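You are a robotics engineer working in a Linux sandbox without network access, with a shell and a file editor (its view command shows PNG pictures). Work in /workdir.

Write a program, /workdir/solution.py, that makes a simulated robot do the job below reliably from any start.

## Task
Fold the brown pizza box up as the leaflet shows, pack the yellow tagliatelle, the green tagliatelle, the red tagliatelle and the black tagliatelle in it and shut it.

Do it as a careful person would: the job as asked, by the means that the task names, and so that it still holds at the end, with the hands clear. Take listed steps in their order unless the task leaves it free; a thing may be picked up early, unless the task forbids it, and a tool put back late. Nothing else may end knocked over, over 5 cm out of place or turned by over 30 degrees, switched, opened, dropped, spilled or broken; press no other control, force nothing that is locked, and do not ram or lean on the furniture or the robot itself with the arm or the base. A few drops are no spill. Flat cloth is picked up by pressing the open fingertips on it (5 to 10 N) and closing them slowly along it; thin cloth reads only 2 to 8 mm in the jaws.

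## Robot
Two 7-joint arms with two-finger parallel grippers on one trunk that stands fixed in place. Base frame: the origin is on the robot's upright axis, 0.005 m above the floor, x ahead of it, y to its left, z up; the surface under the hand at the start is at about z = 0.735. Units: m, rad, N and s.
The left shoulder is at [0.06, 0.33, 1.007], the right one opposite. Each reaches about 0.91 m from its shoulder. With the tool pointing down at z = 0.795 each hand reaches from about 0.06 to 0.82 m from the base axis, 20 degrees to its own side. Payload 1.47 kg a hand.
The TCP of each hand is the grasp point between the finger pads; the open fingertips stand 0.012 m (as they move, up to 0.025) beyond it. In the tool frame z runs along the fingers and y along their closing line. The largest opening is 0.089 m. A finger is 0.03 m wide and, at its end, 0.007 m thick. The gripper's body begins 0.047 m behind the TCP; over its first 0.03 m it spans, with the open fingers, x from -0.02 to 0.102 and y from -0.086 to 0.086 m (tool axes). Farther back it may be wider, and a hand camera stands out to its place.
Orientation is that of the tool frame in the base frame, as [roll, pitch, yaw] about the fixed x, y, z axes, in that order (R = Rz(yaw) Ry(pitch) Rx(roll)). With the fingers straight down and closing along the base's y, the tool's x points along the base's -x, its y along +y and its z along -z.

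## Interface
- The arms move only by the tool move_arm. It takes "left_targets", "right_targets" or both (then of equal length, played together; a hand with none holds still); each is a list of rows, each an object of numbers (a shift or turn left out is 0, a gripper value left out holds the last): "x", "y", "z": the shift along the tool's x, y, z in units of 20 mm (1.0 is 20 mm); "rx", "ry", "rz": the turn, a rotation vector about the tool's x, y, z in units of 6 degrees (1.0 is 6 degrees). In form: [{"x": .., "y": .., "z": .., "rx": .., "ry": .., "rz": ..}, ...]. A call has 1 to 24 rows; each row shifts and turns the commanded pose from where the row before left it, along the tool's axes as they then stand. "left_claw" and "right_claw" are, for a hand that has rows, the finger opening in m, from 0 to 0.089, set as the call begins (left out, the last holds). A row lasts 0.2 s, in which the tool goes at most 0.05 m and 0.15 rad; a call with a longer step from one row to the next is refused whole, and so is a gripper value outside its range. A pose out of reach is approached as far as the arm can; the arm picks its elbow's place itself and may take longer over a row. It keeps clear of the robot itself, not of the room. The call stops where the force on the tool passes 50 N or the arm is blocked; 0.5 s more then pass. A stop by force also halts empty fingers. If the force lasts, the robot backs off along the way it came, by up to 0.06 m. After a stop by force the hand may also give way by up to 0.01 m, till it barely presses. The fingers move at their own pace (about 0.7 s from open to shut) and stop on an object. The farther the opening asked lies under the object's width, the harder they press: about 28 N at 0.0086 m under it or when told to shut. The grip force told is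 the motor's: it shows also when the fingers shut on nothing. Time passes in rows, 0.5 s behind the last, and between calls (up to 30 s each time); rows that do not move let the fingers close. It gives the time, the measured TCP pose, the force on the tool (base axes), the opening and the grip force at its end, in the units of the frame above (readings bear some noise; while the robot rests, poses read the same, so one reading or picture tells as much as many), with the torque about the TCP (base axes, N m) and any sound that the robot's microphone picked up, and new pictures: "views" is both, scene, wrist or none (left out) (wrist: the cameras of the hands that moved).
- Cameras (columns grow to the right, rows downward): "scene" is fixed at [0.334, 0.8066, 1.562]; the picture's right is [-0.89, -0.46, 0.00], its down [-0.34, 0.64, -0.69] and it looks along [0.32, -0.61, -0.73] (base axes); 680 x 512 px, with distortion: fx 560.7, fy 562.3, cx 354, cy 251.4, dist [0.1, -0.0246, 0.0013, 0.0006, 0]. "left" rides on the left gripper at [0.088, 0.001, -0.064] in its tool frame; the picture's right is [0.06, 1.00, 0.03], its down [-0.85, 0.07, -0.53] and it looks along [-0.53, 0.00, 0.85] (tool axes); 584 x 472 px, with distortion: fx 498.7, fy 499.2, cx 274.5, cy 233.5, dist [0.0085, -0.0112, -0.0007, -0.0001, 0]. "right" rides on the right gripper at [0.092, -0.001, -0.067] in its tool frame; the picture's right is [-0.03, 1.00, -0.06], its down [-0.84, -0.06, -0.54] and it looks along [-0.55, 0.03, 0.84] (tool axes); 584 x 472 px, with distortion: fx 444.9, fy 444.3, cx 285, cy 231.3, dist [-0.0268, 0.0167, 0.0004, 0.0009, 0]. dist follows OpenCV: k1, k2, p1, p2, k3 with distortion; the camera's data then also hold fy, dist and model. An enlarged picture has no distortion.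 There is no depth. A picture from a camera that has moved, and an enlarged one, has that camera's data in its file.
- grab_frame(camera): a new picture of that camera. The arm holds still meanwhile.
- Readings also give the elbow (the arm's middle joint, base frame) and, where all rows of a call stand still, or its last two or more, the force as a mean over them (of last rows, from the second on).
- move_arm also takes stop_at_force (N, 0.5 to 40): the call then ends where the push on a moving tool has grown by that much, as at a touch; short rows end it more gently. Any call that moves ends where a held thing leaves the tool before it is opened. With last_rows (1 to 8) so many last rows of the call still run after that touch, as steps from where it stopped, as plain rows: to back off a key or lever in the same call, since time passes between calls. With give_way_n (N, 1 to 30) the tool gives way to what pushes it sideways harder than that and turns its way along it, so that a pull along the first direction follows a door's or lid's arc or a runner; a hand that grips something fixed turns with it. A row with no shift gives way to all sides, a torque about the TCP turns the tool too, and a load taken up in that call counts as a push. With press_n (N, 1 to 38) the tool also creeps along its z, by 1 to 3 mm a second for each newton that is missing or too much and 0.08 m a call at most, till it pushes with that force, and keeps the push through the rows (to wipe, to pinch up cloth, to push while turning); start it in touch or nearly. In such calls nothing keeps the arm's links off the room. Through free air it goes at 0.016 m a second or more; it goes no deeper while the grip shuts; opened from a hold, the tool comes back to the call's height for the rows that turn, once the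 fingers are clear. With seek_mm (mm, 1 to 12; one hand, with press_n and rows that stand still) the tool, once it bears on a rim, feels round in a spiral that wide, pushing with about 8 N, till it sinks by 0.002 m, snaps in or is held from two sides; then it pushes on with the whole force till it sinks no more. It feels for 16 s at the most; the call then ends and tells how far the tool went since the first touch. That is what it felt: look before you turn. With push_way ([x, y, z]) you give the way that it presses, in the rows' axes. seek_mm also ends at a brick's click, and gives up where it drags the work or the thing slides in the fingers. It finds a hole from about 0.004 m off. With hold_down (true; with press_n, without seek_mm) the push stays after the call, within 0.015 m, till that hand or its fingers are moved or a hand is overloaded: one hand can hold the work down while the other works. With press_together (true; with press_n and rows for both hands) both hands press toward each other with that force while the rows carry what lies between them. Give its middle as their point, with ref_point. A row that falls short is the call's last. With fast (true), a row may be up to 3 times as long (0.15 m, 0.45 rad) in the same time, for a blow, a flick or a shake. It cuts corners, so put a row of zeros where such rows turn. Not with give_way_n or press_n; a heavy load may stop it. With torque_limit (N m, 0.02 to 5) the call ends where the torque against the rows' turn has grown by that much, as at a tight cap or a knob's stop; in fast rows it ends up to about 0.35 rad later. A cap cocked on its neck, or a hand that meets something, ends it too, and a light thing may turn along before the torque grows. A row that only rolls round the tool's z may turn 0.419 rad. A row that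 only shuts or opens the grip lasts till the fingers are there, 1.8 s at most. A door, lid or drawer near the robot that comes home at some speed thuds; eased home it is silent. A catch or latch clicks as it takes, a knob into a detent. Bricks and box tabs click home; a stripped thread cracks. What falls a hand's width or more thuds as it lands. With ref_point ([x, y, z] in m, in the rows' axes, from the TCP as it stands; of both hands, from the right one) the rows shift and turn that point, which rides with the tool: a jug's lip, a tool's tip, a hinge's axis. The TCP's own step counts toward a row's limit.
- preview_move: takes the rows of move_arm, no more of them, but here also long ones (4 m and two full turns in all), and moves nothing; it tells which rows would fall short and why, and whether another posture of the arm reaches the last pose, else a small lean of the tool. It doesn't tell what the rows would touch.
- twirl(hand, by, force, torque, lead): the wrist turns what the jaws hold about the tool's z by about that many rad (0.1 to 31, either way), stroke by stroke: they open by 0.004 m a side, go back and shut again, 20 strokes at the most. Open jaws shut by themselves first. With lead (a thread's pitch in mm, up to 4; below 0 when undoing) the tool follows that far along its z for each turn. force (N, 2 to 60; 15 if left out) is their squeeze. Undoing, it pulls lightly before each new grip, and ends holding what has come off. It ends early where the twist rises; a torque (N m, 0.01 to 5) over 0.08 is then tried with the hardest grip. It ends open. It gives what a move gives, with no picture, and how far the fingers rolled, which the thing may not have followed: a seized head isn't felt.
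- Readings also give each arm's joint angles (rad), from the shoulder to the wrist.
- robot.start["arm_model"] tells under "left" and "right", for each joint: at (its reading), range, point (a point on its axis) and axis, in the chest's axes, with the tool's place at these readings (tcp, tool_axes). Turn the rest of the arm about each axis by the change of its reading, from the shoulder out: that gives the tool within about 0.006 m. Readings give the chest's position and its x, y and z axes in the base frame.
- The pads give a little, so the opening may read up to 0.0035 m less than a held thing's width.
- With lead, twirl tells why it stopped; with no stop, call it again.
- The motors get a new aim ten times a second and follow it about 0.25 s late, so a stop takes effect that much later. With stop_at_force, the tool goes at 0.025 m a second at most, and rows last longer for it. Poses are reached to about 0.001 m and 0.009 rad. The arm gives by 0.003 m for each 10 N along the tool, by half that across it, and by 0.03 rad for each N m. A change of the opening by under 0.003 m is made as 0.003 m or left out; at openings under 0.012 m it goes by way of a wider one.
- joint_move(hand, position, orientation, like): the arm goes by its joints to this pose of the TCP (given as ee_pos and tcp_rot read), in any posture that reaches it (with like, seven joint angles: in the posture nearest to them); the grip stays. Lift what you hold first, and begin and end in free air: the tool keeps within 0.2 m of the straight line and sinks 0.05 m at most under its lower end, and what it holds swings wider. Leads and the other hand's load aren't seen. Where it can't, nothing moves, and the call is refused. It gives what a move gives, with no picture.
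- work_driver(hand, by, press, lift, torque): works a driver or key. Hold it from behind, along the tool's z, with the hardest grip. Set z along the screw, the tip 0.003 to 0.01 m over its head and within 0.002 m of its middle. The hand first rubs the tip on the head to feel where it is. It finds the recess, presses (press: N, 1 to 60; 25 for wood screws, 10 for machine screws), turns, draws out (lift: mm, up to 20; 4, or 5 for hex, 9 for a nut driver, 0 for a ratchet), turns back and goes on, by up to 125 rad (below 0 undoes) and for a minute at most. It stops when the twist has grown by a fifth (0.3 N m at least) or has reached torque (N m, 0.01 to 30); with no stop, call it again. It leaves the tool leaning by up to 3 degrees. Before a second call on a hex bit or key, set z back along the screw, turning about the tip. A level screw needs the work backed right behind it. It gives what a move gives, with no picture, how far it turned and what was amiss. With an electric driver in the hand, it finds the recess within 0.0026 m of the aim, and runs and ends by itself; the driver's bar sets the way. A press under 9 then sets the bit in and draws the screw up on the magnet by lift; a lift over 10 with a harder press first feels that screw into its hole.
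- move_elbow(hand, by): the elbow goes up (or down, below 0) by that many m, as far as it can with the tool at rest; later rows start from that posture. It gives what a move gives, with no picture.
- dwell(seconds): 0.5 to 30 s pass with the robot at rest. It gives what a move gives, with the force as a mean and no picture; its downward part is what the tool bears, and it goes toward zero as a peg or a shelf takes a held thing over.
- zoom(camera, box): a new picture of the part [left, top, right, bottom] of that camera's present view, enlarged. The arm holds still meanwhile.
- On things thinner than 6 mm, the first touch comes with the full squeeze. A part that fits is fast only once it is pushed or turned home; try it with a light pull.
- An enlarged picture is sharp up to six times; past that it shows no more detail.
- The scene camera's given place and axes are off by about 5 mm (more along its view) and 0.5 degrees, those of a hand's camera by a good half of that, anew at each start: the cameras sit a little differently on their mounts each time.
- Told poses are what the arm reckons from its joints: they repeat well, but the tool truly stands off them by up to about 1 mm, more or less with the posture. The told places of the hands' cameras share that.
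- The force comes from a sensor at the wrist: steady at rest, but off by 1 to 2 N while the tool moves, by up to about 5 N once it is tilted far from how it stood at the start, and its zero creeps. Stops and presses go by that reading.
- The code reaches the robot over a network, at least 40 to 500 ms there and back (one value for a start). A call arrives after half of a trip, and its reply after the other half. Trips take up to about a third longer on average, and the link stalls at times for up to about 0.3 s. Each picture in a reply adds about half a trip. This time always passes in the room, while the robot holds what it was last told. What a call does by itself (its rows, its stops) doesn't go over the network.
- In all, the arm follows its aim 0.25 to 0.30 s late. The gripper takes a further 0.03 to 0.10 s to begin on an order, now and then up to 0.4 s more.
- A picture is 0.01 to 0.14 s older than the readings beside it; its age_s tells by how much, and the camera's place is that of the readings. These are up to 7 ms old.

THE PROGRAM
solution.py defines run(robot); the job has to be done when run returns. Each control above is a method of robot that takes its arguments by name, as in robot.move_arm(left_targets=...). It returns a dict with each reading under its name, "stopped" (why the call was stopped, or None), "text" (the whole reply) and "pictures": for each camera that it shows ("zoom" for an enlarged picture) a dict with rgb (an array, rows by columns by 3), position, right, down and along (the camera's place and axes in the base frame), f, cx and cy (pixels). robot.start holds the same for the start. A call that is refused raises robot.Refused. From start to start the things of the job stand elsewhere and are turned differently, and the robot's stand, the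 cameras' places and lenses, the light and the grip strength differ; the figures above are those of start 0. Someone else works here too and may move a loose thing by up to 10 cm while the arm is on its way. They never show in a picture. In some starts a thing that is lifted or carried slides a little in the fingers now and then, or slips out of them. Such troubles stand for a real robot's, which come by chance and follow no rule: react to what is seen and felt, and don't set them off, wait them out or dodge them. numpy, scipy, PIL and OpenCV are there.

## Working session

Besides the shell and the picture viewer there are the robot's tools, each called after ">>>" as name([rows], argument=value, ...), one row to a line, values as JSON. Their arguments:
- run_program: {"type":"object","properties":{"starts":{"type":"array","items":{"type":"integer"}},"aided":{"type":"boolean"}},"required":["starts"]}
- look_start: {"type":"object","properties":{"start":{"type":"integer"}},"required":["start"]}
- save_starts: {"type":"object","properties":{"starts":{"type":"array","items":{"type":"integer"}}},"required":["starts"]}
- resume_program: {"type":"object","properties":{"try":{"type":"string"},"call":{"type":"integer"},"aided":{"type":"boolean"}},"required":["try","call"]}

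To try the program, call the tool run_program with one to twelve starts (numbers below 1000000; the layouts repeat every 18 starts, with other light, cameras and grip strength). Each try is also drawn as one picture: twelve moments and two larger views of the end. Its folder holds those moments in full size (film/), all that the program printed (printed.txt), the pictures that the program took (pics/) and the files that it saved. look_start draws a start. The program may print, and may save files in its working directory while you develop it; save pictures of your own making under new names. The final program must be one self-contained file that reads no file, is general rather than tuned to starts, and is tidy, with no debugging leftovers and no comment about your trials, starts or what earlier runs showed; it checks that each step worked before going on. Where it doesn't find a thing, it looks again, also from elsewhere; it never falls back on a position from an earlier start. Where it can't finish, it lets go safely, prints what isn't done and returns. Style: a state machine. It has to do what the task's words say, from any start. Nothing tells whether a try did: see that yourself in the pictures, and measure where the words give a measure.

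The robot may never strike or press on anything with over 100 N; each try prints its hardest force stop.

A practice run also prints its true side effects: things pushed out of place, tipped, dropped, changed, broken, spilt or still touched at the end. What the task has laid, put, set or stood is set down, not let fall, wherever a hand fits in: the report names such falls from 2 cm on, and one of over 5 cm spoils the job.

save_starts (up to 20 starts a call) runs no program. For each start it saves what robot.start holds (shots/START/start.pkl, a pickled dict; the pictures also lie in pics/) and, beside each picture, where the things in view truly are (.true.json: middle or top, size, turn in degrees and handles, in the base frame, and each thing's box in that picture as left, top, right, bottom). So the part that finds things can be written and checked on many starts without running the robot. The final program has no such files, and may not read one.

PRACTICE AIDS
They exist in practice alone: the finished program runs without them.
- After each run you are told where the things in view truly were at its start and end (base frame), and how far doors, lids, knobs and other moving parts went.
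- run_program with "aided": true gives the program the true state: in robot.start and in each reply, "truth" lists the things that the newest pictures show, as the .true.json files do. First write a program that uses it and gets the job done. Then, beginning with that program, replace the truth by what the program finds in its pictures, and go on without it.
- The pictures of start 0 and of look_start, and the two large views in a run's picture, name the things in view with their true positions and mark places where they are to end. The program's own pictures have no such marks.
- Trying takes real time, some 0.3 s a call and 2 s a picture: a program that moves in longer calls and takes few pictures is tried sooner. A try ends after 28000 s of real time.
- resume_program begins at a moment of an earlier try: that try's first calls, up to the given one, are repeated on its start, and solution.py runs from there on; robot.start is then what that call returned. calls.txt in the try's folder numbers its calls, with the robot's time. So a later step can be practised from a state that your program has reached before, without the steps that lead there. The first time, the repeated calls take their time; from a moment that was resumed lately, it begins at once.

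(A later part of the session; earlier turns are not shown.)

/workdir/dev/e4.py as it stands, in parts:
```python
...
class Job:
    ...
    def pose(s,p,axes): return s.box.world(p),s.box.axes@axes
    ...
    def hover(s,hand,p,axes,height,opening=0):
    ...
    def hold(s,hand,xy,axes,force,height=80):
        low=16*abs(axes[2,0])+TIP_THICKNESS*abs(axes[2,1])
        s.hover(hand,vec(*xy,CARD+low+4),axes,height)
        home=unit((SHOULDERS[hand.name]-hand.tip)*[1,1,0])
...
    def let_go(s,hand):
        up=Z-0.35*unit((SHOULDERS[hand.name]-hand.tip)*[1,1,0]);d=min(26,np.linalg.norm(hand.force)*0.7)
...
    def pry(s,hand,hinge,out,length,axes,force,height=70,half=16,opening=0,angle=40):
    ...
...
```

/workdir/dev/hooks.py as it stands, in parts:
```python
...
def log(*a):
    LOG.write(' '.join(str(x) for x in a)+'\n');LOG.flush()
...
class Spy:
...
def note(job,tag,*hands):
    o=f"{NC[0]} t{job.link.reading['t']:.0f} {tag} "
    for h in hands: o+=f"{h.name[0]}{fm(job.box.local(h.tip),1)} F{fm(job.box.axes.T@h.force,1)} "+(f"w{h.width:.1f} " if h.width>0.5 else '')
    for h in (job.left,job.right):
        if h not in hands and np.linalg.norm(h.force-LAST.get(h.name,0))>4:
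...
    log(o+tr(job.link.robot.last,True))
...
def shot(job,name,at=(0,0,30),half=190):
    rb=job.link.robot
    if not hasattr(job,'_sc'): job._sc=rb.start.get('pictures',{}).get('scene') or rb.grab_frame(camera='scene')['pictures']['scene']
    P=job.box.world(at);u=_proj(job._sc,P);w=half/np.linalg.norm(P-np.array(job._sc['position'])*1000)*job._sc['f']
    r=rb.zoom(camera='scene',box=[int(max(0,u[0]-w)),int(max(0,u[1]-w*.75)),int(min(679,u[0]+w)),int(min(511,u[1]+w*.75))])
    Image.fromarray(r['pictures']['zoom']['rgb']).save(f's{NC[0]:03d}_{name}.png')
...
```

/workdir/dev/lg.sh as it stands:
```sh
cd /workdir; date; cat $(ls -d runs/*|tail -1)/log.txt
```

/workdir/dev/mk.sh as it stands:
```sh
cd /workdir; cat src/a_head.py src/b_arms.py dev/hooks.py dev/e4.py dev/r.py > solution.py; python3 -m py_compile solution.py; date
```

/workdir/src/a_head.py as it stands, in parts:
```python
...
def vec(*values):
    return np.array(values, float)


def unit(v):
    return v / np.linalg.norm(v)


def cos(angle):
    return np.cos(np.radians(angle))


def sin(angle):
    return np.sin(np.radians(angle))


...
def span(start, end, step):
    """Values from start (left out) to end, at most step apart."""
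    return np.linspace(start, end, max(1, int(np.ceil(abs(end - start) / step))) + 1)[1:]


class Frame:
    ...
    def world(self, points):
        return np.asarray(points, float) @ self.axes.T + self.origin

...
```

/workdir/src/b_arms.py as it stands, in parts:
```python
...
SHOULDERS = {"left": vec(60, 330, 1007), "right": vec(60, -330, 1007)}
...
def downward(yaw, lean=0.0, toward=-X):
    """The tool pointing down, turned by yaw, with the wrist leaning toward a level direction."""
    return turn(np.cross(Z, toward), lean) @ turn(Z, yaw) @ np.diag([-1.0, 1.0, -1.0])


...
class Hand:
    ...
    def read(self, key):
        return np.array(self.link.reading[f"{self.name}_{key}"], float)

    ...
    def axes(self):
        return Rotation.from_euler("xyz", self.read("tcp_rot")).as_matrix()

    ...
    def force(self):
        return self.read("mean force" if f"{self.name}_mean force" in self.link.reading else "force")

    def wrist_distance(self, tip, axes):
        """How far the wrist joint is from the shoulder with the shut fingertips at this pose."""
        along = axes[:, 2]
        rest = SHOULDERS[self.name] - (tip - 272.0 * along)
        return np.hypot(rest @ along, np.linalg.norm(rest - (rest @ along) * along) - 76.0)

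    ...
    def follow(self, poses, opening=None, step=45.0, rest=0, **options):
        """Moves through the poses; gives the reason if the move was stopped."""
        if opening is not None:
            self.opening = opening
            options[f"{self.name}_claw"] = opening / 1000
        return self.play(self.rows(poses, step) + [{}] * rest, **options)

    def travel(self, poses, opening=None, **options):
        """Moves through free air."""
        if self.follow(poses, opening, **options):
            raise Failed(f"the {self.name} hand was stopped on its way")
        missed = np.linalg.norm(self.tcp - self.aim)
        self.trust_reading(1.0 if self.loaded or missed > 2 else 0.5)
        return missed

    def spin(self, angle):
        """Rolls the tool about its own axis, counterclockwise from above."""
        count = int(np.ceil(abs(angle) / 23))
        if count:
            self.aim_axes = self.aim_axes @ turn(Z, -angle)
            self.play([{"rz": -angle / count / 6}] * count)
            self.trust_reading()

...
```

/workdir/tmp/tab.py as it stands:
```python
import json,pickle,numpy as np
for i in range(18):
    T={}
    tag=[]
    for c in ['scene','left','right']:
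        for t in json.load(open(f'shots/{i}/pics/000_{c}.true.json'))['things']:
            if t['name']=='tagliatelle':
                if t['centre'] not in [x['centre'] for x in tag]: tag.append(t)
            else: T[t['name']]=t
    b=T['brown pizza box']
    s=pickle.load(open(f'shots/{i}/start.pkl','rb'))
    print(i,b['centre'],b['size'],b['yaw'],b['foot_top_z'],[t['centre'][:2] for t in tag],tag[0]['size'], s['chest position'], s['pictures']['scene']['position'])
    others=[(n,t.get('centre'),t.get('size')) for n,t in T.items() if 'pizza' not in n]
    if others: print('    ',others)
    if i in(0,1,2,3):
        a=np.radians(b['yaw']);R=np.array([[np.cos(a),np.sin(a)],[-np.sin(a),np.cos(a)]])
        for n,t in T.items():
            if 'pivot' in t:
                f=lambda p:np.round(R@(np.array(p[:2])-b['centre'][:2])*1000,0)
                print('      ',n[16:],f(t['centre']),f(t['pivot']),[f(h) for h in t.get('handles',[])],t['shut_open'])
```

```bash
cd /workdir && cat dev/hooks.py dev/e4.py dev/r.py
```

```text
# ================= dev hooks
import pickle
from PIL import Image
LOG=open('log.txt','w')
SH={'left side':'Ls','right side':'Rs','left front ear':'LFe','right front ear':'RFe','left back ear':'LBe','right back ear':'RBe','front wall':'F','wall top':'T','inner wall':'I','back wall':'B','lid':'Lid','left lid wing':'Lw','right lid wing':'Rw','lid flap':'Fl'}
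def log(*a):
    LOG.write(' '.join(str(x) for x in a)+'\n');LOG.flush()
def fm(v,n=0): return '('+' '.join(f'{x:.{n}f}' for x in v)+')'
LAST={}
def tr(r,diff=False):
    o=''
    for t in r.get('truth',[]):
        if t['name']=='brown pizza box' and not(diff and np.abs(np.array([*t['centre'],t['yaw']/500,t['tilt']/1000])-LAST.get('b',0)).max()<0.0015):
            if diff: LAST['b']=np.array([*t['centre'],t['yaw']/500,t['tilt']/1000])
            o+=f"box{fm(np.array(t['centre'])*1000)}{t['yaw']:.0f} "+(f"tilt{t['tilt']} " if t['tilt'] else '')
    for t in sorted(r.get('truth',[]),key=lambda t:t['name']):
        if 'now' in t and abs(t['now']-(LAST.get(t['name'],0) if diff else 0))>1.4:
            if diff: LAST[t['name']]=t['now']
            o+=f"{SH.get(t['name'][16:],t['name'][16:])}={t['now']:.0f} "
    return o
def extra(r):
    e=[l for l in r['text'].split('\n') if not l.startswith(('t:','left_','right_','chest','left joints allow','right joints allow','stops so far'))]
    return ' '.join(x.replace('the force on the tool changed by as much as was asked','F|').split('|')[0][:170] for x in e)
CALLS=open('all.txt','w');NC=[0]
class Spy:
    def __init__(s,robot): s._r=robot;s.start=robot.start;s.Refused=robot.Refused;s.last=robot.start
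    def __getattr__(s,n):
        def f(**k):
            r=getattr(s._r,n)(**k);NC[0]+=1;s.last=r
            o=f"{NC[0]} {n} t{r.get('t')} "
            for h in('left','right'):
                if h+'_targets' in k and n=='move_arm':
                    o+=f"{h[0]}[{len(k[h+'_targets'])}] {fm(np.array(r[h+'_ee_pos'])*1000)} F{fm(r[h+'_force'],1)} w{r[h+'_gripper_width']*1000:.0f} q{fm(r[h+'_joint angles'],1)} "
                elif h+'_force' in r and np.linalg.norm(r[h+'_force'])>2: o+=f"{h[0]}F{fm(r[h+'_force'],1)} "
            CALLS.write(o+tr(r)+extra(r)+'\n');CALLS.flush()
            e=extra(r)
            if n=='move_arm' and e and not e.endswith('F') : log('   !',NC[0],e)
            return r
        return f
def note(job,tag,*hands):
    o=f"{NC[0]} t{job.link.reading['t']:.0f} {tag} "
    for h in hands: o+=f"{h.name[0]}{fm(job.box.local(h.tip),1)} F{fm(job.box.axes.T@h.force,1)} "+(f"w{h.width:.1f} " if h.width>0.5 else '')
    for h in (job.left,job.right):
        if h not in hands and np.linalg.norm(h.force-LAST.get(h.name,0))>4:
            LAST[h.name]=h.force;o+=f"{h.name[0]}F{fm(job.box.axes.T@h.force)} "
    log(o+tr(job.link.robot.last,True))
def _proj(pic,P):
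    P=P-np.array(pic['position'])*1000;return np.array([P@pic['right'],P@pic['down']])/(P@pic['along'])*pic['f']+[pic['cx'],pic['cy']]
def shot(job,name,at=(0,0,30),half=190):
    rb=job.link.robot
    if not hasattr(job,'_sc'): job._sc=rb.start.get('pictures',{}).get('scene') or rb.grab_frame(camera='scene')['pictures']['scene']
    P=job.box.world(at);u=_proj(job._sc,P);w=half/np.linalg.norm(P-np.array(job._sc['position'])*1000)*job._sc['f']
    r=rb.zoom(camera='scene',box=[int(max(0,u[0]-w)),int(max(0,u[1]-w*.75)),int(min(679,u[0]+w)),int(min(511,u[1]+w*.75))])
    Image.fromarray(r['pictures']['zoom']['rgb']).save(f's{NC[0]:03d}_{name}.png')
def true_box(r,z=None):
    T={t['name']:t for t in r['truth']};b=T['brown pizza box']
    return Frame([b['centre'][0]*1000,b['centre'][1]*1000,b['foot_top_z'][0]*1000 if z is None else z],b['yaw'])
CARD=3.0
def swing(length,a):
    d=np.interp(a,[35,60,90,130],[9,15,15,10])
    r=length if a<=90 else length-d
    return vec(r*cos(a)+1.5*sin(a),max(1.5,1.5+r*sin(a)-1.5*cos(a)-(d if a<=90 else 0)))
class Job:
    def __init__(s,robot):
        s.link=Link(robot);s.left=Hand(s.link,'left');s.right=Hand(s.link,'right');s.box=true_box(robot.start)
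    def locate(s): s.box=true_box(s.link.robot.last,s.box.origin[2])
    def pose(s,p,axes): return s.box.world(p),s.box.axes@axes
    def yaw_of(s,hand,axes):
        a=bearing(axes[1,1]-axes[0,0],-axes[0,1]-axes[1,0])
        return (a+35)%360-35 if hand is s.left else (a-35)%360-325
    def hover(s,hand,p,axes,height,opening=0):
        tip,A=s.pose(p,axes);top=s.box.origin[2]+height
        here=hand.aim_tip;d=s.yaw_of(hand,A)-s.yaw_of(hand,hand.aim_axes)
        up=[(vec(*here[:2],top),hand.aim_axes)] if here[2]<top-3 else []
        if abs(d)>50:
            if up: hand.travel(up);up=[]
            hand.spin(d)
        m=hand.travel(up+[(vec(*tip[:2],max(top,tip[2])),A),(tip,A)],opening)
        if m>2: hand.travel([(tip,A)])
    def reaching(s,hand,points,yaw,toward,least=0):
        for lean in range(least,50,2):
            axes=downward(yaw,lean,toward)
            if all(hand.wrist_distance(*s.pose(p,axes))<WRIST_REACH for p in points): break
        return axes
    def hold(s,hand,xy,axes,force,height=80):
        low=16*abs(axes[2,0])+TIP_THICKNESS*abs(axes[2,1])
        s.hover(hand,vec(*xy,CARD+low+4),axes,height)
        home=unit((SHOULDERS[hand.name]-hand.tip)*[1,1,0])
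        hand.press(-Z+0.35*home,force,rest=12,hold_down=True);note(s,'hold',hand)
    def let_go(s,hand):
        up=Z-0.35*unit((SHOULDERS[hand.name]-hand.tip)*[1,1,0]);d=min(26,np.linalg.norm(hand.force)*0.7)
        hand.withdraw(d*up,d*up+45*Z);note(s,'letgo',hand)
    def pry(s,hand,hinge,out,length,axes,force,height=70,half=16,opening=0,angle=40):
        s.hover(hand,hinge+(length+half+6)*out+7*Z,axes,height,opening)
        O=s.box.axes@out;zero=hand.force
        if not hand.feel(-14*Z): log('overhang')
        note(s,'table',hand)
        for _ in range(7):
            lack=force-(hand.force-zero)@O
            if lack<1.5: break
            hand.follow([(hand.aim_tip-O*min(6,lack/2.0),hand.aim_axes)],rest=1);note(s,'load',hand)
        hand.loaded=True
        start,A=hand.aim_tip,hand.aim_axes;inter=(hand.tip-start)@O
        arc=lambda a,m=0:(start+(length-inter)*((cos(a)-1)*O+sin(a)*Z)+m*(cos(a)*O+sin(a)*Z),A)
        for part in (span(0,14,3.5),span(14,28,3.5),span(28,angle,4)):
            hand.follow([arc(a) for a in part],rest=2);note(s,f'pry {part[-1]}',hand)
        ok=(hand.force-zero)@O>3
        hand.travel([arc(angle,inter),arc(angle-10,inter+4),arc(angle-20,inter+12)]);note(s,'free',hand)
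        return ok
    def fold(s,hand,hinge,out,length,axes,angle,rest,aside=vec(0,0,0),half=16,crush=0):
        def at(a,more=-4):
            c=swing(length,a);return s.pose(hinge+(c[0]+half+more)*out+c[1]*Z+aside*np.clip((a-50)/40,0,1),axes)
        hand.travel([at(8,7)])
        for part in (span(5,50,5),span(50,90,7),span(90,angle,8)):
            hand.follow([at(a) for a in part]);note(s,f'fold {part[-1]}',hand)
        if crush:
            way=-Z-0.4*s.box.axes@out+0.3*unit((SHOULDERS[hand.name]-hand.tip)*[1,1,0])
            hand.press(way,34,rest=10);note(s,'pressed',hand)
            hand.withdraw(-unit(way)*36)
        p,A=at(rest,8)
        hand.travel([at(a,0) for a in span(angle-10,rest,14)]+[(p,A),(p+30*Z,A)]);note(s,'rest',hand)
    def slide(s,goal):
        L,R=s.left,s.right
        pl,pr=vec(20,215,0),vec(20,-172,0)
        home=s.box.axes.T@unit((SHOULDERS['right']-s.box.world(pr))*[1,1,0])
        ar=s.reaching(R,[pr-10*Z,s.box.local(goal.world(pr-10*Z))],-s.box.yaw-20,home)
        s.hold(R,pr[:2],ar,11);s.hold(L,pl[:2],downward(20-s.box.yaw),11)
        ll,lr=s.box.local(L.aim_tip),s.box.local(R.aim_tip)
        n=14
        fs=[Frame(s.box.origin+(goal.origin-s.box.origin)*k,s.box.yaw+(goal.yaw-s.box.yaw)*k) for k in span(0,1,1/n)]
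        s.link.move(left_targets=L.rows([(f.world(ll),L.aim_axes) for f in fs]),right_targets=R.rows([(f.world(lr),R.aim_axes) for f in fs]));note(s,'slid',L,R)
        s.let_go(L);s.let_go(R);s.locate()
    def ear(s,hand,sx,sy,axes,angle):
        def at(e,more=0,z=32):
            d=vec(-sin(e)*sx,cos(e)*sy,0);m=vec(cos(e)*sx,sin(e)*sy,0)
            return vec(84*sx,83*sy,z)+38*d+(17+more)*m
        s.hover(hand,at(-60,12),axes,85)
        hand.follow([s.pose(at(e),axes) for e in span(-60,60,12)],step=12);note(s,'ear60',hand)
        hand.follow([s.pose(at(e),axes) for e in span(60,angle,12)],step=12);note(s,'ear',hand)
        hand.travel([s.pose(at(e),axes) for e in span(angle,60,20)]+[s.pose(at(60,0,85),axes)]);note(s,'rest',hand)
    def front(s,hand,axes):
        hinge=vec(0,-86.5,0)
        def wall(a,more=0):
            t=np.interp(a,[10,28,70,100],[0,30,30,0]);r=np.interp(a,[10,20,80,100],[107,108,108,108])
            d=np.interp(a,[10,30,60],[13,14,20])
            c=r*vec(cos(a),sin(a))+(BACK_THICKNESS+more)*vec(cos(t),-sin(t))-d*vec(sin(t),cos(t))
            return s.pose(hinge-c[0]*Y+max(1.5,c[1])*Z,downward(0,t,-Y))
        p,A=wall(6,14);hand.travel([(p+35*Z,A),(p,A)])
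        for part in (span(2,10,4),span(10,30,4),span(30,60,5),span(60,80,5),span(80,100,5)):
            hand.follow([wall(a) for a in part]);note(s,f'wall {part[-1]}',hand)
            if np.linalg.norm(hand.force)<1.0: raise Failed('lost')
    def roll(s,hand):
        def plate(t,k=1):
            f=t+30;u,n=vec(sin(f),cos(f)),vec(-cos(f),sin(f))
            c=vec(-86.5,55)+6*vec(sin(t),cos(t))+np.interp(f,[80,105],[13,9])*u+1.5*n+vec(TIP_THICKNESS*np.interp(f,[80,105],[-1,1]),0)
            g=min(f-12,95);c=c+k*13*vec(cos(g),-sin(g))
            return s.pose(vec(0,*c),downward(0))
        hand.follow([plate(8,0)],step=5);note(s,'plate',hand)
        t0=8
        for t in (12,25,40,55,70,85):
            hand.follow([plate(g) for g in span(t0,t,8)],step=4);t0=t;note(s,f'plate {t}',hand)
        hand.loaded=True
        hand.travel([plate(50,0),plate(0,0),s.pose((0,-110,80),downward(0)),s.pose((0,-160,80),downward(0))],step=15);note(s,'released',hand)
        def jaws(near,far):
            d=far-near;return s.pose(vec(0,*(near+far)/2),downward(0,bearing(*d),-Y)),np.linalg.norm(d)
        def vee(f):
            k=(f-60)/120;u,n=vec(sin(f),cos(f)),vec(-cos(f),sin(f))
            return vec(-87,28-8*k),vec(-84+3.5*k,60-5*k)+36*u+1.5*n
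        n,f=vee(60)
        p,w=jaws(n+[-48,0],f+[-48,0]);hand.travel([p],w);note(s,'tilted',hand)
        hand.follow([jaws(n,f)[0]],step=6);note(s,'vee 60',hand)
        for a in range(75,181,15):
            p,w=jaws(*vee(a));hand.follow([p],w,step=4);note(s,f'vee {a} {w:.0f}',hand)
        hand.follow([],0,rest=3);note(s,'pinch',hand)
        hand.follow([],40,rest=3);note(s,'open',hand)
        hand.travel([s.pose((0,-83.5,90),downward(0))]);note(s,'up',hand)
    def nudge(s,hand,sx,axes):
        s.hover(hand,vec(118*sx,0,42),axes,85)
        hand.follow([s.pose((94*sx,0,42),axes)],step=6);note(s,'nudge',hand)
        hand.travel([s.pose((110*sx,0,42),axes)],step=2.5)
        hand.travel([s.pose((110*sx,0,85),axes)]);note(s,'nudged',hand)
    def home(s):
        R=s.right
        s.hover(R,vec(0,-82,62),downward(0),80)
        R.press(-Z+0.35*unit((SHOULDERS['right']-R.tip)*[1,1,0]),36,rest=16);note(s,'home',R)
        s.let_go(R)
    def raise_back(s):
        L,R=s.left,s.right
        s.hover(R,vec(0,-83.5,30),downward(0),90,30)
        R.follow([],0,rest=1);note(s,'grip',R)
        grip,A=s.box.local(R.aim_tip),s.box.axes.T@R.aim_axes
        def tilt(a):
            T=turn(X,a);return s.pose(vec(0,-88,0)+T@(grip-[0,-88,0]),T@A)
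        def at(a):
            lean=np.interp(a,[10,90],[50,15]);T=downward(0,lean,Y)
            c=vec(0,86.5,1.5)+262*vec(0,cos(a),sin(a))+BACK_THICKNESS*vec(0,cos(lean),-sin(lean))+25*T[:,2]
            return s.pose(c,T)
        p,T=at(8)
        s.hover(L,s.box.local(p)+35*Y,s.box.axes.T@T,100)
        R.follow([tilt(a) for a in span(0,9,2)]);note(s,'tilted',R)
        L.travel([at(8)]);note(s,'under',L)
        R.follow([tilt(a) for a in span(9,0,2)]);note(s,'level',R)
        for part in (span(8,30,5),span(30,60,5),span(60,85,5),span(85,100,5)):
            L.follow([at(a) for a in part]);note(s,f'back {part[-1]}',L,R)
        L.travel([at(a) for a in span(100,35,6)]);note(s,'rest',L,R)
        p,T=at(35);L.travel([(p+60*s.box.axes@Y,T)])
        R.follow([],30,rest=1);R.travel([s.pose((0,-83.5,120),downward(0))]);note(s,'free',R)
def run(robot):
    s=Job(Spy(robot));L,R=s.left,s.right
    s.box.origin[2]=741.3
    try:
        s.home();s.locate()
        s.raise_back();s.locate()
        shot(s,'back',(0,100,60),260)
        L.travel([s.pose((-150,420,200),downward(0))])
        T=downward(0,30,-Y)
        lid=lambda a,up=0:s.pose(vec(10,86.5,1.5)+140*vec(0,cos(a),sin(a))+(10+up)*vec(0,-sin(a),cos(a)),T)
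        R.travel([lid(60,10)])
        R.follow([lid(a) for a in span(60,2,6)]);note(s,'laid',R)
        s.hold(R,(10,226),T,33,0)
        shot(s,'laid',(0,100,60),260)
        for sx in (1,-1):
            h=vec(77*sx,226,0)
            L.travel([s.pose((150*sx,330,130),downward(0))])
            s.pry(L,h,sx*X,46.3,downward(0),21 if sx>0 else 14,60)
            s.fold(L,h,sx*X,46.3,downward(0),172,80,52*Y)
            L.travel([s.pose((130*sx,330,130),downward(0))])
        h=vec(10,305,0)
        L.travel([s.pose((0,400,130),downward(0))])
        s.pry(L,h,Y,45,downward(270),21,60)
        s.fold(L,h,Y,45,downward(270),110,45)
        s.let_go(R)
        R.travel([lid(a) for a in span(20,60,6)]);R.travel([s.pose((0,-100,150),T)]);note(s,'up',R)
    except Failed as e: log(e)
    shot(s,'end',(0,100,60),260)
```

```bash
cd /workdir && cat > dev/r.py <<'EOF'
def run(robot):
    s=Job(Spy(robot));L,R=s.left,s.right
    s.box.origin[2]=741.3
    try:
        R.follow([],0,rest=1)
        L.travel([s.pose((-150,420,200),downward(0))])
        T=downward(0,30,-Y)
        lid=lambda a,up=0:s.pose(vec(10,86.5,1.5)+140*vec(0,cos(a),sin(a))+(10+up)*vec(0,-sin(a),cos(a)),T)
        R.travel([lid(60,10)])
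        R.follow([lid(a) for a in span(60,2,6)]);note(s,'laid',R)
        s.hold(R,(10,226),T,33,0)
        for sx in (1,-1):
            h=vec(77*sx,226,0)
            L.travel([s.pose((150*sx,330,130),downward(0))])
            s.pry(L,h,sx*X,46.3,downward(0),21 if sx>0 else 14,60)
            s.fold(L,h,sx*X,46.3,downward(0),172,80,42*Y)
            L.travel([s.pose((130*sx,330,130),downward(0))])
        h=vec(10,305,0)
        L.travel([s.pose((0,400,130),downward(0))])
        shot(s,'wings',(0,150,40),260)
        s.pry(L,h,Y,45,downward(270),21,60)
        s.fold(L,h,Y,45,downward(270),110,45)
        L.travel([s.pose((-150,420,200),downward(270))])
        s.let_go(R)
        R.travel([lid(a) for a in span(20,60,6)]);R.travel([s.pose((0,-100,220),T)]);note(s,'up',R)
    except Failed as e: log(e)
    shot(s,'end',(0,100,60),260)
EOF
sh dev/mk.sh
```

```text
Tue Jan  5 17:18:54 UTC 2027
```

>>> resume_program(try="025_start5", call=184, aided=true)

```text
start 5: the program ran to its end; ended at 437 s after 73 calls; force stops 0; side effects: none; picture: runs/026_start5/film.png
truly, at the start (base frame, m): brown pizza box middle [0.506, 0.111, 0.743], turned 4.0 degrees; tagliatelle middle [0.606, -0.122, 0.755], turned -168.0 degrees; brown pizza box inside top [0.506, 0.113, 0.744], turned 4.0 degrees; tagliatelle middle [0.66, -0.338, 0.755], turned 7.0 degrees; tagliatelle middle [0.719, -0.097, 0.755], turned 76.0 degrees; tagliatelle middle [0.727, -0.189, 0.755], turned -147.0 degrees; brown pizza box right back ear middle [0.605, 0.231, 0.743], turned to 0.0 degrees (shut 90.0, open 0.0); brown pizza box back wall middle [0.497, 0.224, 0.743], turned to -0.0 degrees (shut 90.0, open 0.0); brown pizza box right side middle [0.614, 0.119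, 0.743], turned to -0.0 degrees (shut 90.0, open 0.0); brown pizza box right lid wing middle [0.586, 0.342, 0.743], turned to 0.0 degrees (shut 90.0, open 0.0); brown pizza box lid middle [0.489, 0.332, 0.743], turned to 0.0 degrees (shut 90.0, open 0.0); brown pizza box left back ear middle [0.389, 0.215, 0.743], turned to 0.0 degrees (shut 90.0, open 0.0); brown pizza box left side middle [0.398, 0.103, 0.743], turned to -0.0 degrees (shut 90.0, open 0.0); brown pizza box right front ear middle [0.622, 0.007, 0.743], turned to -0.0 degrees (shut 90.0, open 0.0); brown pizza box inner wall middle [0.519, -0.061, 0.743], turned to -0.0 degrees (shut 90.0, open 0.0); brown pizza box left lid wing middle [0.391, 0.327, 0.743], turned to 0.0 degrees (shut 90.0, open 0.0)
truly, at the end (base frame, m): brown pizza box middle [0.455, 0.102, 0.784], turned 3.0 degrees; tagliatelle middle [0.606, -0.122, 0.755], turned -168.0 degrees; brown pizza box inside top [0.454, 0.105, 0.785], turned 3.0 degrees; tagliatelle middle [0.66, -0.338, 0.755], turned 7.0 degrees; tagliatelle middle [0.719, -0.097, 0.755], turned 76.0 degrees; tagliatelle middle [0.727, -0.189, 0.755], turned -147.0 degrees; brown pizza box wall top middle [0.457, 0.054, 0.871], turned to 90.0 degrees (shut 90.0, open 0.0); brown pizza box front wall middle [0.458, 0.039, 0.849], turned to 89.5 degrees (shut 90.0, open 0.0); brown pizza box right front ear middle [0.51, 0.045, 0.847], turned to 89.6 degrees (shut 90.0, open 0.0); brown pizza box inner wall middle [0.458, 0.045, 0.846], turned to 89.3 degrees (shut 90.0, open 0.0); brown pizza box left front ear middle [0.406, 0.039, 0.847], turned to 89.6 degrees (shut 90.0, open 0.0); brown pizza box right side middle [0.535, 0.12, 0.808], turned to 89.9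 degrees (shut 90.0, open 0.0); brown pizza box left side middle [0.372, 0.11, 0.808], turned to 89.8 degrees (shut 90.0, open 0.0); brown pizza box right back ear middle [0.502, 0.192, 0.767], turned to 88.1 degrees (shut 90.0, open 0.0); brown pizza box lid flap middle [0.437, 0.416, 0.743], turned to 1.1 degrees (shut 90.0, open 0.0); brown pizza box left back ear middle [0.397, 0.188, 0.766], turned to 84.5 degrees (shut 90.0, open 0.0)
truly, parts that move: brown pizza box right back ear turns from 90 (shut) to 0 (open) degrees: 0 at the start, 0 to 88.8 on the way, 88.1 at the end; brown pizza box back wall turns from 90 (shut) to 0 (open) degrees: -0 at the start, -0.1 to 34.5 on the way, 28.7 at the end; brown pizza box right side turns from 90 (shut) to 0 (open) degrees: -0 at the start, -0 to 90 on the way, 89.9 at the end; brown pizza box right lid wing turns from 90 (shut) to 0 (open) degrees: 0 at the start, 0 to 0.4 on the way, 0.3 at the end; brown pizza box lid turns from 90 (shut) to 0 (open) degrees: 0 at the start, -0.6 to 14.2 on the way, -0.2 at the end; brown pizza box left back ear turns from 90 (shut) to 0 (open) degrees: 0 at the start, 0 to 85.5 on the way, 84.5 at the end; brown pizza box left side turns from 90 (shut) to 0 (open) degrees: -0 at the start, -0 to 89.8 on the way, 89.8 at the end; brown pizza box right front ear turns from 90 (shut) to 0 (open) degrees: -0 at the start, -0 to 89.6 on the way, 89.6 at the end
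```

```bash
cd /workdir && sh dev/lg.sh; ls runs/026*
```

```text
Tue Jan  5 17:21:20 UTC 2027
4 t330 laid r(10.0 226.2 16.4) F(1.2 -0.7 -0.2) box(477 137 786)4 tilt30 B=30 LBe=85 Ls=90 RBe=88 Rs=90 T=90 
   ! 6 stopped in row 12 (right hand): the arm was blocked (hand on something outside); the commanded pose is now the measured one
6 t335 hold r(8.3 225.7 6.1) F(1.1 3.3 21.6) 
9 t341 table l(145.7 225.4 0.1) F(-0.9 0.1 -0.6) 
10 t342 load l(139.8 226.0 0.2) F(-0.9 0.5 -0.9) 
11 t343 load l(134.2 225.5 0.5) F(0.9 0.4 -0.8) box(474 136 786)4 tilt30 
12 t344 load l(128.9 226.8 0.4) F(3.7 1.1 -1.4) box(471 136 786)5 tilt30 
13 t345 load l(124.7 227.2 0.5) F(7.8 3.1 -0.5) rF(-6 -3 2) box(467 136 786)5 tilt30 
14 t346 load l(119.9 228.6 1.2) F(11.6 3.4 -0.9) box(463 137 785)5 tilt30 
15 t347 load l(116.5 229.1 2.0) F(15.0 4.4 -0.5) rF(-12 -5 4) box(461 137 785)5 tilt29 
16 t348 load l(114.3 229.0 2.1) F(17.3 5.3 -0.6) box(459 137 785)5 tilt29 
17 t350 pry 14.0 l(111.3 229.7 9.4) F(11.5 5.3 -3.1) box(458 137 785)6 tilt29 
18 t352 pry 28.0 l(104.1 227.1 19.5) F(1.9 3.3 1.2) rF(-3 -2 2) 
19 t354 pry 40.0 l(99.0 225.4 26.1) F(-0.8 0.6 -0.8) 
20 t355 free l(122.4 226.2 19.3) F(-0.7 0.2 -1.1) rF(2 -0 1) 
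22 t358 fold 50.0 l(120.5 226.2 23.4) F(-0.7 0.3 -1.2) 
23 t360 fold 90.0 l(89.8 267.7 33.0) F(-1.3 0.1 -0.8) 
24 t363 fold 172.0 l(53.0 268.1 7.7) F(-0.7 0.4 -0.9) 
25 t365 rest l(110.5 257.3 61.6) F(-1.0 0.3 -0.9) 
29 t371 table l(-146.0 226.8 2.8) F(-0.5 0.6 -0.8) 
30 t372 load l(-139.7 226.7 2.9) F(-0.9 0.7 -1.2) 
31 t373 load l(-133.2 226.7 3.0) F(-1.0 0.1 -0.7) box(459 137 785)5 tilt29 
32 t374 load l(-127.8 225.7 3.3) F(-1.1 0.1 -1.0) 
33 t375 load l(-121.5 226.3 3.3) F(-1.1 0.4 -0.9) 
34 t376 load l(-115.3 226.6 3.0) F(-0.8 1.4 1.2) 
35 t377 load l(-110.7 226.4 3.2) F(-3.8 0.9 0.0) 
36 t378 load l(-106.4 226.0 3.3) F(-7.4 1.9 1.5) rF(6 -2 -0) 
37 t380 pry 14.0 l(-104.6 227.3 11.0) F(-5.4 3.4 -3.5) 
38 t382 pry 28.0 l(-99.7 226.2 22.1) F(-3.8 2.1 -3.0) 
39 t384 pry 40.0 l(-96.3 226.9 28.7) F(-6.0 2.7 -4.7) 
40 t385 free l(-114.0 226.0 22.6) F(-0.4 0.7 -1.2) rF(1 -0 0) 
42 t388 fold 50.0 l(-120.5 226.1 22.3) F(-1.0 0.2 -0.9) 
43 t390 fold 90.0 l(-90.8 268.5 32.1) F(-1.2 0.3 -0.6) 
44 t393 fold 172.0 l(-54.0 268.0 7.3) F(-0.6 0.5 -0.8) 
45 t395 rest l(-111.2 257.3 61.1) F(-0.7 1.1 -1.1) 
52 t407 table l(10.8 372.6 0.2) F(-0.5 0.9 -0.5) box(458 139 785)5 tilt29 
53 t408 load l(10.8 366.6 0.3) F(-0.5 1.2 -0.9) box(458 137 785)5 tilt29 
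54 t409 load l(11.2 360.4 0.0) F(-0.7 0.3 -1.3) box(457 131 784)4 tilt29 
55 t410 load l(10.3 354.1 0.2) F(-1.0 0.8 -1.3) box(457 125 784)4 tilt29 
56 t411 load l(11.1 348.1 0.4) F(-0.9 0.3 -1.1) box(456 119 784)4 tilt29 
57 t412 load l(10.3 342.0 0.2) F(-0.7 0.9 -0.9) box(455 113 784)4 tilt29 B=29 
58 t413 load l(10.5 336.3 0.3) F(-0.6 1.0 -0.9) box(455 107 784)4 tilt29 
59 t414 load l(10.9 330.1 0.4) F(-0.8 0.5 -0.9) box(455 101 784)4 tilt28 
60 t416 pry 14.0 l(10.4 328.6 10.8) F(-0.5 0.4 -0.8) 
61 t418 pry 28.0 l(10.9 325.1 21.7) F(-0.9 0.4 -1.3) 
62 t419 pry 40.0 l(10.9 319.7 28.9) F(-0.7 0.6 -1.0) 
63 t420 free l(10.6 338.6 19.2) F(-1.0 0.4 -0.8) 
65 t424 fold 50.0 l(9.4 347.2 22.7) F(-0.9 1.1 -0.9) box(455 101 784)3 tilt29 
66 t426 fold 90.0 l(9.6 318.6 31.8) F(-0.6 0.7 -0.9) 
67 t427 fold 110.0 l(9.8 307.2 33.0) F(-1.0 0.5 -0.9) 
68 t429 rest l(9.9 361.5 51.9) F(-1.0 0.8 -0.9) 
70 t432 letgo r(8.7 225.7 51.7) F(0.9 -1.0 -0.6) 
72 t437 up r(-0.7 -99.6 220.1) F(1.0 -0.9 -0.1) F=90 I=89 LFe=90 
all.txt
calls.txt
film
film.png
log.txt
pics
printed.txt
s049_wings.png
s073_end.png
solution.py
```

```bash
cd /workdir && sed -n 4,6p runs/026_start5/all.txt | cut -c1-200; python3 tmp/tab.py 2>/dev/null | cut -c1-220 | head -20; cat > dev/r.py <<'EOF'
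def run(robot):
    s=Job(Spy(robot));L,R=s.left,s.right
    s.box.origin[2]=741.3
    L.travel([s.pose((-150,420,200),downward(0))])
    for y,lean in ((-20,35),(120,35),(226,30),(226,50),(290,50)):
        home=s.box.axes.T@unit((SHOULDERS['right']-s.box.world((0,y,0)))*[1,1,0])
        T=downward(0,lean,-Y) if lean<40 else downward(0,lean,unit(home-Y))
        s.hover(R,vec(0,y,10),T,60)
        log('dist',np.linalg.norm((SHOULDERS['right']-R.tip)[:2]).round(),'wrist',R.wrist_distance(R.tip,R.axes).round(),lean,R.read('joint angles'))
        p,A=R.aim_tip,R.aim_axes;way=-Z+0.35*s.box.axes@home
        for d in (10,18,22,26,30,34,38,42):
            st=R.follow([(p+d*way,A)],rest=3);note(s,f'd{d}',R)
            if st or R.force[2]>36: break
        R.loaded=True
        R.travel([(p+30*Z,A)])
EOF
sh dev/mk.sh
```

```text
4 move_arm t330.1 r[10] (472 338 779) F(1.2 -0.6 -0.2) w0 q(0.6 1.3 0.8 1.0 -0.5 0.7 -2.1) box(477 137 786)4 tilt30 B=30 LBe=85 Ls=90 RBe=88 Rs=90 T=90 
5 move_arm t331.9 r[2] (472 338 772) F(1.0 -0.6 0.0) w0 q(0.6 1.3 0.8 1.0 -0.5 0.7 -2.2) box(477 137 786)4 tilt30 B=30 LBe=85 Ls=90 RBe=88 Rs=90 T=90 
6 move_arm t335.4 r[12] (470 336 768) F(0.9 -1.5 2.1) w0 q(0.5 1.3 0.8 1.1 -0.5 0.5 -2.2) box(477 137 786)4 tilt30 B=30 LBe=85 Ls=90 RBe=88 Rs=90 T=90 stopped in row 12 (right hand): the arm was block
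0 [0.629, 0.198, 0.737] [0.163, 0.173, 0.003] -15.0 [0.735, 0.738] [[0.782, -0.044], [0.484, -0.199], [0.632, -0.234], [0.65, -0.148]] [0.054, 0.052, 0.025] [0.0, 0.0002, 1.007] [0.334  0.8066 1.562 ]
       left side [-109.   -0.] [-82.  -0.] [] [90.0, 0.0]
       left front ear [-108. -113.] [-108.  -83.] [array([ -97., -136.])] [90.0, 0.0]
       left back ear [-109.  113.] [-109.   83.] [array([-98., 135.])] [90.0, 0.0]
       front wall [   0. -113.] [  0. -87.] [] [90.0, 0.0]
       wall top [  -0. -143.] [   0. -140.] [] [90.0, 0.0]
       back wall [ -0. 114.] [-0. 87.] [] [90.0, 0.0]
       inner wall [   1. -173.] [  -0. -146.] [array([   0., -190.])] [90.0, 0.0]
       left lid wing [-98. 224.] [-78. 221.] [array([-114.,  237.])] [90.0, 0.0]
       right side [109.   0.] [82.  0.] [] [90.0, 0.0]
       right front ear [ 109. -112.] [109. -83.] [array([ 104., -135.])] [90.0, 0.0]
1 [0.544, 0.11, 0.744] [0.163, 0.173, 0.003] 20.0 [0.742, 0.745] [[0.538, -0.153], [0.704, -0.163], [0.55, -0.369], [0.63, -0.305]] [0.05, 0.049, 0.025] [0.0001, -0.0002, 1.007] [0.2084 0.7812 1.4024]
     [('chilli oil bottle', [0.596, -0.53, 0.843], [0.05, 0.05, 0.202])]
       left side [-109.    0.] [-82.   0.] [] [90.0, 0.0]
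       left front ear [-109. -112.] [-110.  -82.] [array([ -98., -135.])] [90.0, 0.0]
       left back ear [-108.  113.] [-109.   83.] [array([-98., 136.])] [90.0, 0.0]
       front wall [  -1. -114.] [ -1. -87.] [] [90.0, 0.0]
       back wall [  1. 113.] [ 0. 86.] [] [90.0, 0.0]
       wall top [  -1. -143.] [  -1. -140.] [] [90.0, 0.0]
       inner wall [  -1. -173.] [  -1. -146.] [array([  -1., -191.])] [90.0, 0.0]
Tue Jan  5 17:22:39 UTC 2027
```

>>> resume_program(try="015_start5", call=7, aided=true)

```text
start 5: the program ran to its end; ended at 86 s after 45 calls; force stops 0; side effects: none; picture: runs/027_start5/film.png
truly, at the start (base frame, m): brown pizza box middle [0.506, 0.111, 0.743], turned 4.0 degrees; tagliatelle middle [0.606, -0.122, 0.755], turned -168.0 degrees; brown pizza box inside top [0.506, 0.113, 0.744], turned 4.0 degrees; tagliatelle middle [0.66, -0.338, 0.755], turned 7.0 degrees; tagliatelle middle [0.719, -0.097, 0.755], turned 76.0 degrees; tagliatelle middle [0.727, -0.189, 0.755], turned -147.0 degrees; brown pizza box right back ear middle [0.605, 0.231, 0.743], turned to 0.0 degrees (shut 90.0, open 0.0); brown pizza box back wall middle [0.497, 0.224, 0.743], turned to -0.0 degrees (shut 90.0, open 0.0); brown pizza box right side middle [0.614, 0.119, 0.743], turned to -0.0 degrees (shut 90.0, open 0.0); brown pizza box right lid wing middle [0.586, 0.342, 0.743], turned to 0.0 degrees (shut 90.0, open 0.0); brown pizza box lid middle [0.489, 0.332, 0.743], turned to 0.0 degrees (shut 90.0, open 0.0); brown pizza box left back ear middle [0.389, 0.215, 0.743], turned to 0.0 degrees (shut 90.0, open 0.0); brown pizza box left side middle [0.398, 0.103, 0.743], turned to -0.0 degrees (shut 90.0, open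 0.0); brown pizza box right front ear middle [0.622, 0.007, 0.743], turned to -0.0 degrees (shut 90.0, open 0.0); brown pizza box inner wall middle [0.519, -0.061, 0.743], turned to -0.0 degrees (shut 90.0, open 0.0); brown pizza box left lid wing middle [0.391, 0.327, 0.743], turned to 0.0 degrees (shut 90.0, open 0.0)
truly, at the end (base frame, m): brown pizza box middle [0.471, 0.118, 0.743], turned 4.0 degrees; tagliatelle middle [0.606, -0.122, 0.755], turned -168.0 degrees; tagliatelle middle [0.66, -0.338, 0.755], turned 7.0 degrees; tagliatelle middle [0.719, -0.097, 0.755], turned 76.0 degrees; tagliatelle middle [0.727, -0.189, 0.755], turned -147.0 degrees; brown pizza box lid flap middle [0.449, 0.442, 0.743], turned to 0.1 degrees (shut 90.0, open 0.0); brown pizza box lid middle [0.456, 0.339, 0.743], turned to 0.0 degrees (shut 90.0, open 0.0); brown pizza box left lid wing middle [0.358, 0.336, 0.743], turned to 0.1 degrees (shut 90.0, open 0.0); brown pizza box right lid wing middle [0.553, 0.349, 0.743], turned to 0.0 degrees (shut 90.0, open 0.0); brown pizza box back wall middle [0.463, 0.231, 0.743], turned to -0.0 degrees (shut 90.0, open 0.0); brown pizza box left back ear middle [0.356, 0.223, 0.743], turned to 0.0 degrees (shut 90.0, open 0.0); brown pizza box right back ear middle [0.571, 0.238, 0.743], turned to 0.0 degrees (shut 90.0, open 0.0); brown pizza box left side middle [0.363, 0.111, 0.743], turned to 0.0 degrees (shut 90.0, open 0.0); brown pizza box right side middle [0.579, 0.126, 0.743], turned to 0.0 degrees (shut 90.0, open 0.0); brown pizza box front wall middle [0.479, 0.005, 0.743], turned to 0.0 degrees (shut 90.0, open 0.0); brown pizza box right front ear middle [0.587, 0.014, 0.743], turned to 0.0 degrees (shut 90.0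, open 0.0)
truly, parts that move: brown pizza box right back ear turns from 90 (shut) to 0 (open) degrees: 0 at the start, 0 to 0 on the way, 0 at the end; brown pizza box back wall turns from 90 (shut) to 0 (open) degrees: -0 at the start, -0 to -0 on the way, -0 at the end; brown pizza box right side turns from 90 (shut) to 0 (open) degrees: -0 at the start, -0 to -0 on the way, 0 at the end; brown pizza box right lid wing turns from 90 (shut) to 0 (open) degrees: 0 at the start, 0 to 0 on the way, 0 at the end; brown pizza box lid turns from 90 (shut) to 0 (open) degrees: 0 at the start, 0 to 0.1 on the way, 0 at the end; brown pizza box left back ear turns from 90 (shut) to 0 (open) degrees: 0 at the start, 0 to 0 on the way, 0 at the end; brown pizza box left side turns from 90 (shut) to 0 (open) degrees: -0 at the start, -0 to -0 on the way, 0 at the end; brown pizza box right front ear turns from 90 (shut) to 0 (open) degrees: -0 at the start, -0 to -0 on the way, 0 at the end
```

```bash
cd /workdir && sh dev/lg.sh
```

```text
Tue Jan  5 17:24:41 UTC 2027
dist 603.0 wrist 441.0 35 [ 0.014  0.726  0.733  2.039  0.347  0.236 -3.004]
3 t24 d10 r(-1.2 -20.6 5.4) F(1.0 0.5 6.5) box(475 126 743)4 
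4 t26 d18 r(-0.9 -20.6 5.0) F(-0.5 -1.8 19.3) 
5 t27 d22 r(-0.9 -20.6 5.0) F(-1.0 -1.5 24.6) 
6 t28 d26 r(-1.0 -20.6 5.1) F(-0.3 -0.6 30.6) 
7 t30 d30 r(-0.9 -20.6 5.1) F(-1.5 -2.2 37.5) 
dist 705.0 wrist 525.0 35 [ 0.335  0.942  0.646  1.658 -0.033  0.283 -2.524]
10 t35 d10 r(-0.8 119.4 5.9) F(1.3 0.5 4.8) box(473 124 743)4 
11 t36 d18 r(-0.7 119.2 4.8) F(1.4 -0.1 12.3) 
12 t37 d22 r(-0.7 119.2 4.8) F(1.6 0.3 16.7) 
13 t39 d26 r(-0.7 119.2 4.8) F(1.2 0.3 21.4) 
14 t40 d30 r(-0.7 119.3 4.8) F(0.3 -1.5 26.9) 
15 t42 d34 r(-0.8 119.2 4.9) F(-1.0 -2.3 32.9) 
16 t43 d38 r(-0.7 119.1 4.8) F(-0.2 -1.2 37.0) 
dist 790.0 wrist 614.0 30 [ 0.689  1.175  0.501  1.061 -0.154  0.583 -2.29 ]
19 t48 d10 r(-0.3 224.2 5.3) F(0.7 -0.6 4.9) box(471 121 743)4 
20 t49 d18 r(-0.3 224.0 4.8) F(0.8 -0.5 11.5) 
21 t51 d22 r(-0.4 224.0 4.7) F(0.8 -0.1 15.3) 
22 t52 d26 r(-0.3 224.0 4.5) F(1.2 1.2 17.9) 
23 t54 d30 r(-0.3 223.9 4.5) F(0.7 1.0 21.4) 
24 t55 d34 r(-0.2 224.3 4.4) F(0.7 1.2 24.9) 
25 t56 d38 r(-0.3 224.3 4.2) F(0.7 1.4 28.6) 
   ! 26 stopped in row 4 (right hand): the arm was blocked (hand on something outside); the commanded pose is now the measured one
26 t58 d42 r(0.5 224.1 6.0) F(0.4 1.2 32.4) 
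dist 790.0 wrist 555.0 50 [ 0.593  1.138  0.532  1.48  -0.213 -0.161 -2.346]
30 t63 d10 r(-0.5 225.9 9.1) F(1.8 2.3 7.4) 
31 t65 d18 r(-0.4 225.8 9.1) F(0.7 1.3 16.0) 
32 t66 d22 r(-0.4 225.7 9.2) F(1.0 1.9 19.8) 
33 t68 d26 r(-0.5 225.7 9.3) F(2.5 3.5 22.7) 
34 t69 d30 r(-0.3 225.5 9.2) F(0.6 0.7 27.6) 
35 t70 d34 r(-0.2 225.5 9.3) F(2.2 2.3 30.6) 
   ! 36 stopped in row 4 (right hand): the arm was blocked (hand on something outside); the commanded pose is now the measured one
36 t72 d38 r(-0.2 225.4 10.6) F(2.1 2.6 34.1) box(471 119 743)4 
dist 844.0 wrist 607.0 50 [ 0.745  1.3    0.517  1.108 -0.244  0.017 -2.278]
39 t77 d10 r(-0.4 290.1 8.7) F(2.4 2.0 6.7) 
40 t78 d18 r(-0.4 290.0 8.8) F(1.6 2.5 13.7) 
41 t80 d22 r(-0.4 290.0 8.8) F(1.7 3.4 16.9) 
42 t81 d26 r(-0.6 289.8 9.0) F(1.8 4.3 20.2) 
43 t82 d30 r(-0.5 289.7 9.1) F(1.8 5.1 23.5) 
   ! 44 stopped in row 4 (right hand): the arm was blocked (hand on something outside); the commanded pose is now the measured one
44 t84 d34 r(-0.5 289.4 10.2) F(1.6 5.9 26.7) 
```

```bash
cd /workdir
cat > dev/r.py <<'EOF'
def lid_axes(b): return vec(0,cos(b),sin(b)),vec(0,-sin(b),cos(b))
def tool(z,x): return np.column_stack([x,np.cross(z,x),z])
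HB=vec(0,86.5,1.5)
def run(robot):
    s=Job(Spy(robot));L,R=s.left,s.right
    s.box.origin[2]=741.3
    def grip(sx,b,t,depth=265,r=44):
        u,n=lid_axes(b);w=sx*X*cos(t)+n*sin(t)
        return s.pose(HB+(depth-86.5)*u+77*sx*X+r*w,tool(-u,w))
    try:
        s.hold(R,(0,20),downward(0,28,-Y),28,100)
        b=38
        for sx in (-1,1):
            if sx>0:
                L.spin(110)
            L.travel([grip(sx,b,0,385)],89);note(s,'above',L)
            L.travel([grip(sx,b,0)],step=25);note(s,'around',L)
            L.follow([],0,rest=1);note(s,'pinch',L)
            for t0,t1 in ((0,45),(45,90),(90,110),(110,125),(125,135)):
                L.follow([grip(sx,b,t) for t in span(t0,t1,7.5)]);note(s,f'spin {t1}',L)
            shot(s,'spun',(0,200,120),170)
            L.follow([grip(sx,b,t) for t in span(135,70,7.5)]);note(s,f'back',L)
            L.follow([],24,rest=1);note(s,'open',L)
            L.travel([grip(sx,b,70,385,55)],step=25);note(s,'out',L)
    except Failed as e: log(e)
    shot(s,'end',(0,100,60),260)
EOF
sh dev/mk.sh
```

```text
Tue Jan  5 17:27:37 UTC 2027
```

>>> resume_program(try="025_start5", call=184, aided=true)

```text
start 5: the program ran to its end; ended at 367 s after 29 calls; force stops 0; side effects: gift box is still touched; picture: runs/028_start5/film.png
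truly, at the start (base frame, m): brown pizza box middle [0.506, 0.111, 0.743], turned 4.0 degrees; tagliatelle middle [0.606, -0.122, 0.755], turned -168.0 degrees; brown pizza box inside top [0.506, 0.113, 0.744], turned 4.0 degrees; tagliatelle middle [0.66, -0.338, 0.755], turned 7.0 degrees; tagliatelle middle [0.719, -0.097, 0.755], turned 76.0 degrees; tagliatelle middle [0.727, -0.189, 0.755], turned -147.0 degrees; brown pizza box right back ear middle [0.605, 0.231, 0.743], turned to 0.0 degrees (shut 90.0, open 0.0); brown pizza box back wall middle [0.497, 0.224, 0.743], turned to -0.0 degrees (shut 90.0, open 0.0); brown pizza box right side middle [0.614, 0.119, 0.743], turned to -0.0 degrees (shut 90.0, open 0.0); brown pizza box right lid wing middle [0.586, 0.342, 0.743], turned to 0.0 degrees (shut 90.0, open 0.0); brown pizza box lid middle [0.489, 0.332, 0.743], turned to 0.0 degrees (shut 90.0, open 0.0); brown pizza box left back ear middle [0.389, 0.215, 0.743], turned to 0.0 degrees (shut 90.0, open 0.0); brown pizza box left side middle [0.398, 0.103, 0.743], turned to -0.0 degrees (shut 90.0, open 0.0); brown pizza box right front ear middle [0.622, 0.007, 0.743], turned to -0.0 degrees (shut 90.0, open 0.0); brown pizza box inner wall middle [0.519, -0.061, 0.743], turned to -0.0 degrees (shut 90.0, open 0.0); brown pizza box left lid wing middle [0.391, 0.327, 0.743], turned to 0.0 degrees (shut 90.0, open 0.0)
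truly, at the end (base frame, m): brown pizza box middle [0.474, 0.132, 0.743], turned 5.0 degrees; tagliatelle middle [0.606, -0.122, 0.755], turned -168.0 degrees; brown pizza box inside top [0.474, 0.133, 0.744], turned 5.0 degrees; tagliatelle middle [0.66, -0.338, 0.755], turned 7.0 degrees; tagliatelle middle [0.719, -0.097, 0.755], turned 76.0 degrees; tagliatelle middle [0.727, -0.189, 0.755], turned -147.0 degrees; brown pizza box left side middle [0.393, 0.125, 0.769], turned to 89.8 degrees (shut 90.0, open 0.0); brown pizza box right side middle [0.556, 0.138, 0.769], turned to 89.9 degrees (shut 90.0, open 0.0); brown pizza box inner wall middle [0.481, 0.052, 0.77], turned to 89.3 degrees (shut 90.0, open 0.0); brown pizza box front wall middle [0.481, 0.045, 0.769], turned to 89.5 degrees (shut 90.0, open 0.0); brown pizza box wall top middle [0.481, 0.048, 0.796], turned to 90.0 degrees (shut 90.0, open 0.0); brown pizza box left back ear middle [0.415, 0.213, 0.769], turned to 85.5 degrees (shut 90.0, open 0.0); brown pizza box right back ear middle [0.52, 0.219, 0.769], turned to 88.7 degrees (shut 90.0, open 0.0); brown pizza box left front ear middle [0.429, 0.044, 0.769], turned to 89.6 degrees (shut 90.0, open 0.0); brown pizza box right front ear middle [0.533, 0.053, 0.769], turned to 89.6 degrees (shut 90.0, open 0.0); brown pizza box back wall middle [0.466, 0.24, 0.758], turned to 34.5 degrees (shut 90.0, open 0.0)
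truly, parts that move: brown pizza box right back ear turns from 90 (shut) to 0 (open) degrees: 0 at the start, 0 to 88.8 on the way, 88.7 at the end; brown pizza box back wall turns from 90 (shut) to 0 (open) degrees: -0 at the start, -0 to 44.5 on the way, 34.5 at the end; brown pizza box right side turns from 90 (shut) to 0 (open) degrees: -0 at the start, -0 to 90 on the way, 89.9 at the end; brown pizza box right lid wing turns from 90 (shut) to 0 (open) degrees: 0 at the start, -0.2 to 123.6 on the way, 65.8 at the end; brown pizza box lid turns from 90 (shut) to 0 (open) degrees: 0 at the start, -8 to 0.1 on the way, -8 at the end; brown pizza box left back ear turns from 90 (shut) to 0 (open) degrees: 0 at the start, 0 to 86.6 on the way, 85.5 at the end; brown pizza box left side turns from 90 (shut) to 0 (open) degrees: -0 at the start, -0 to 89.8 on the way, 89.8 at the end; brown pizza box right front ear turns from 90 (shut) to 0 (open) degrees: -0 at the start, -0 to 89.6 on the way, 89.6 at the end
```

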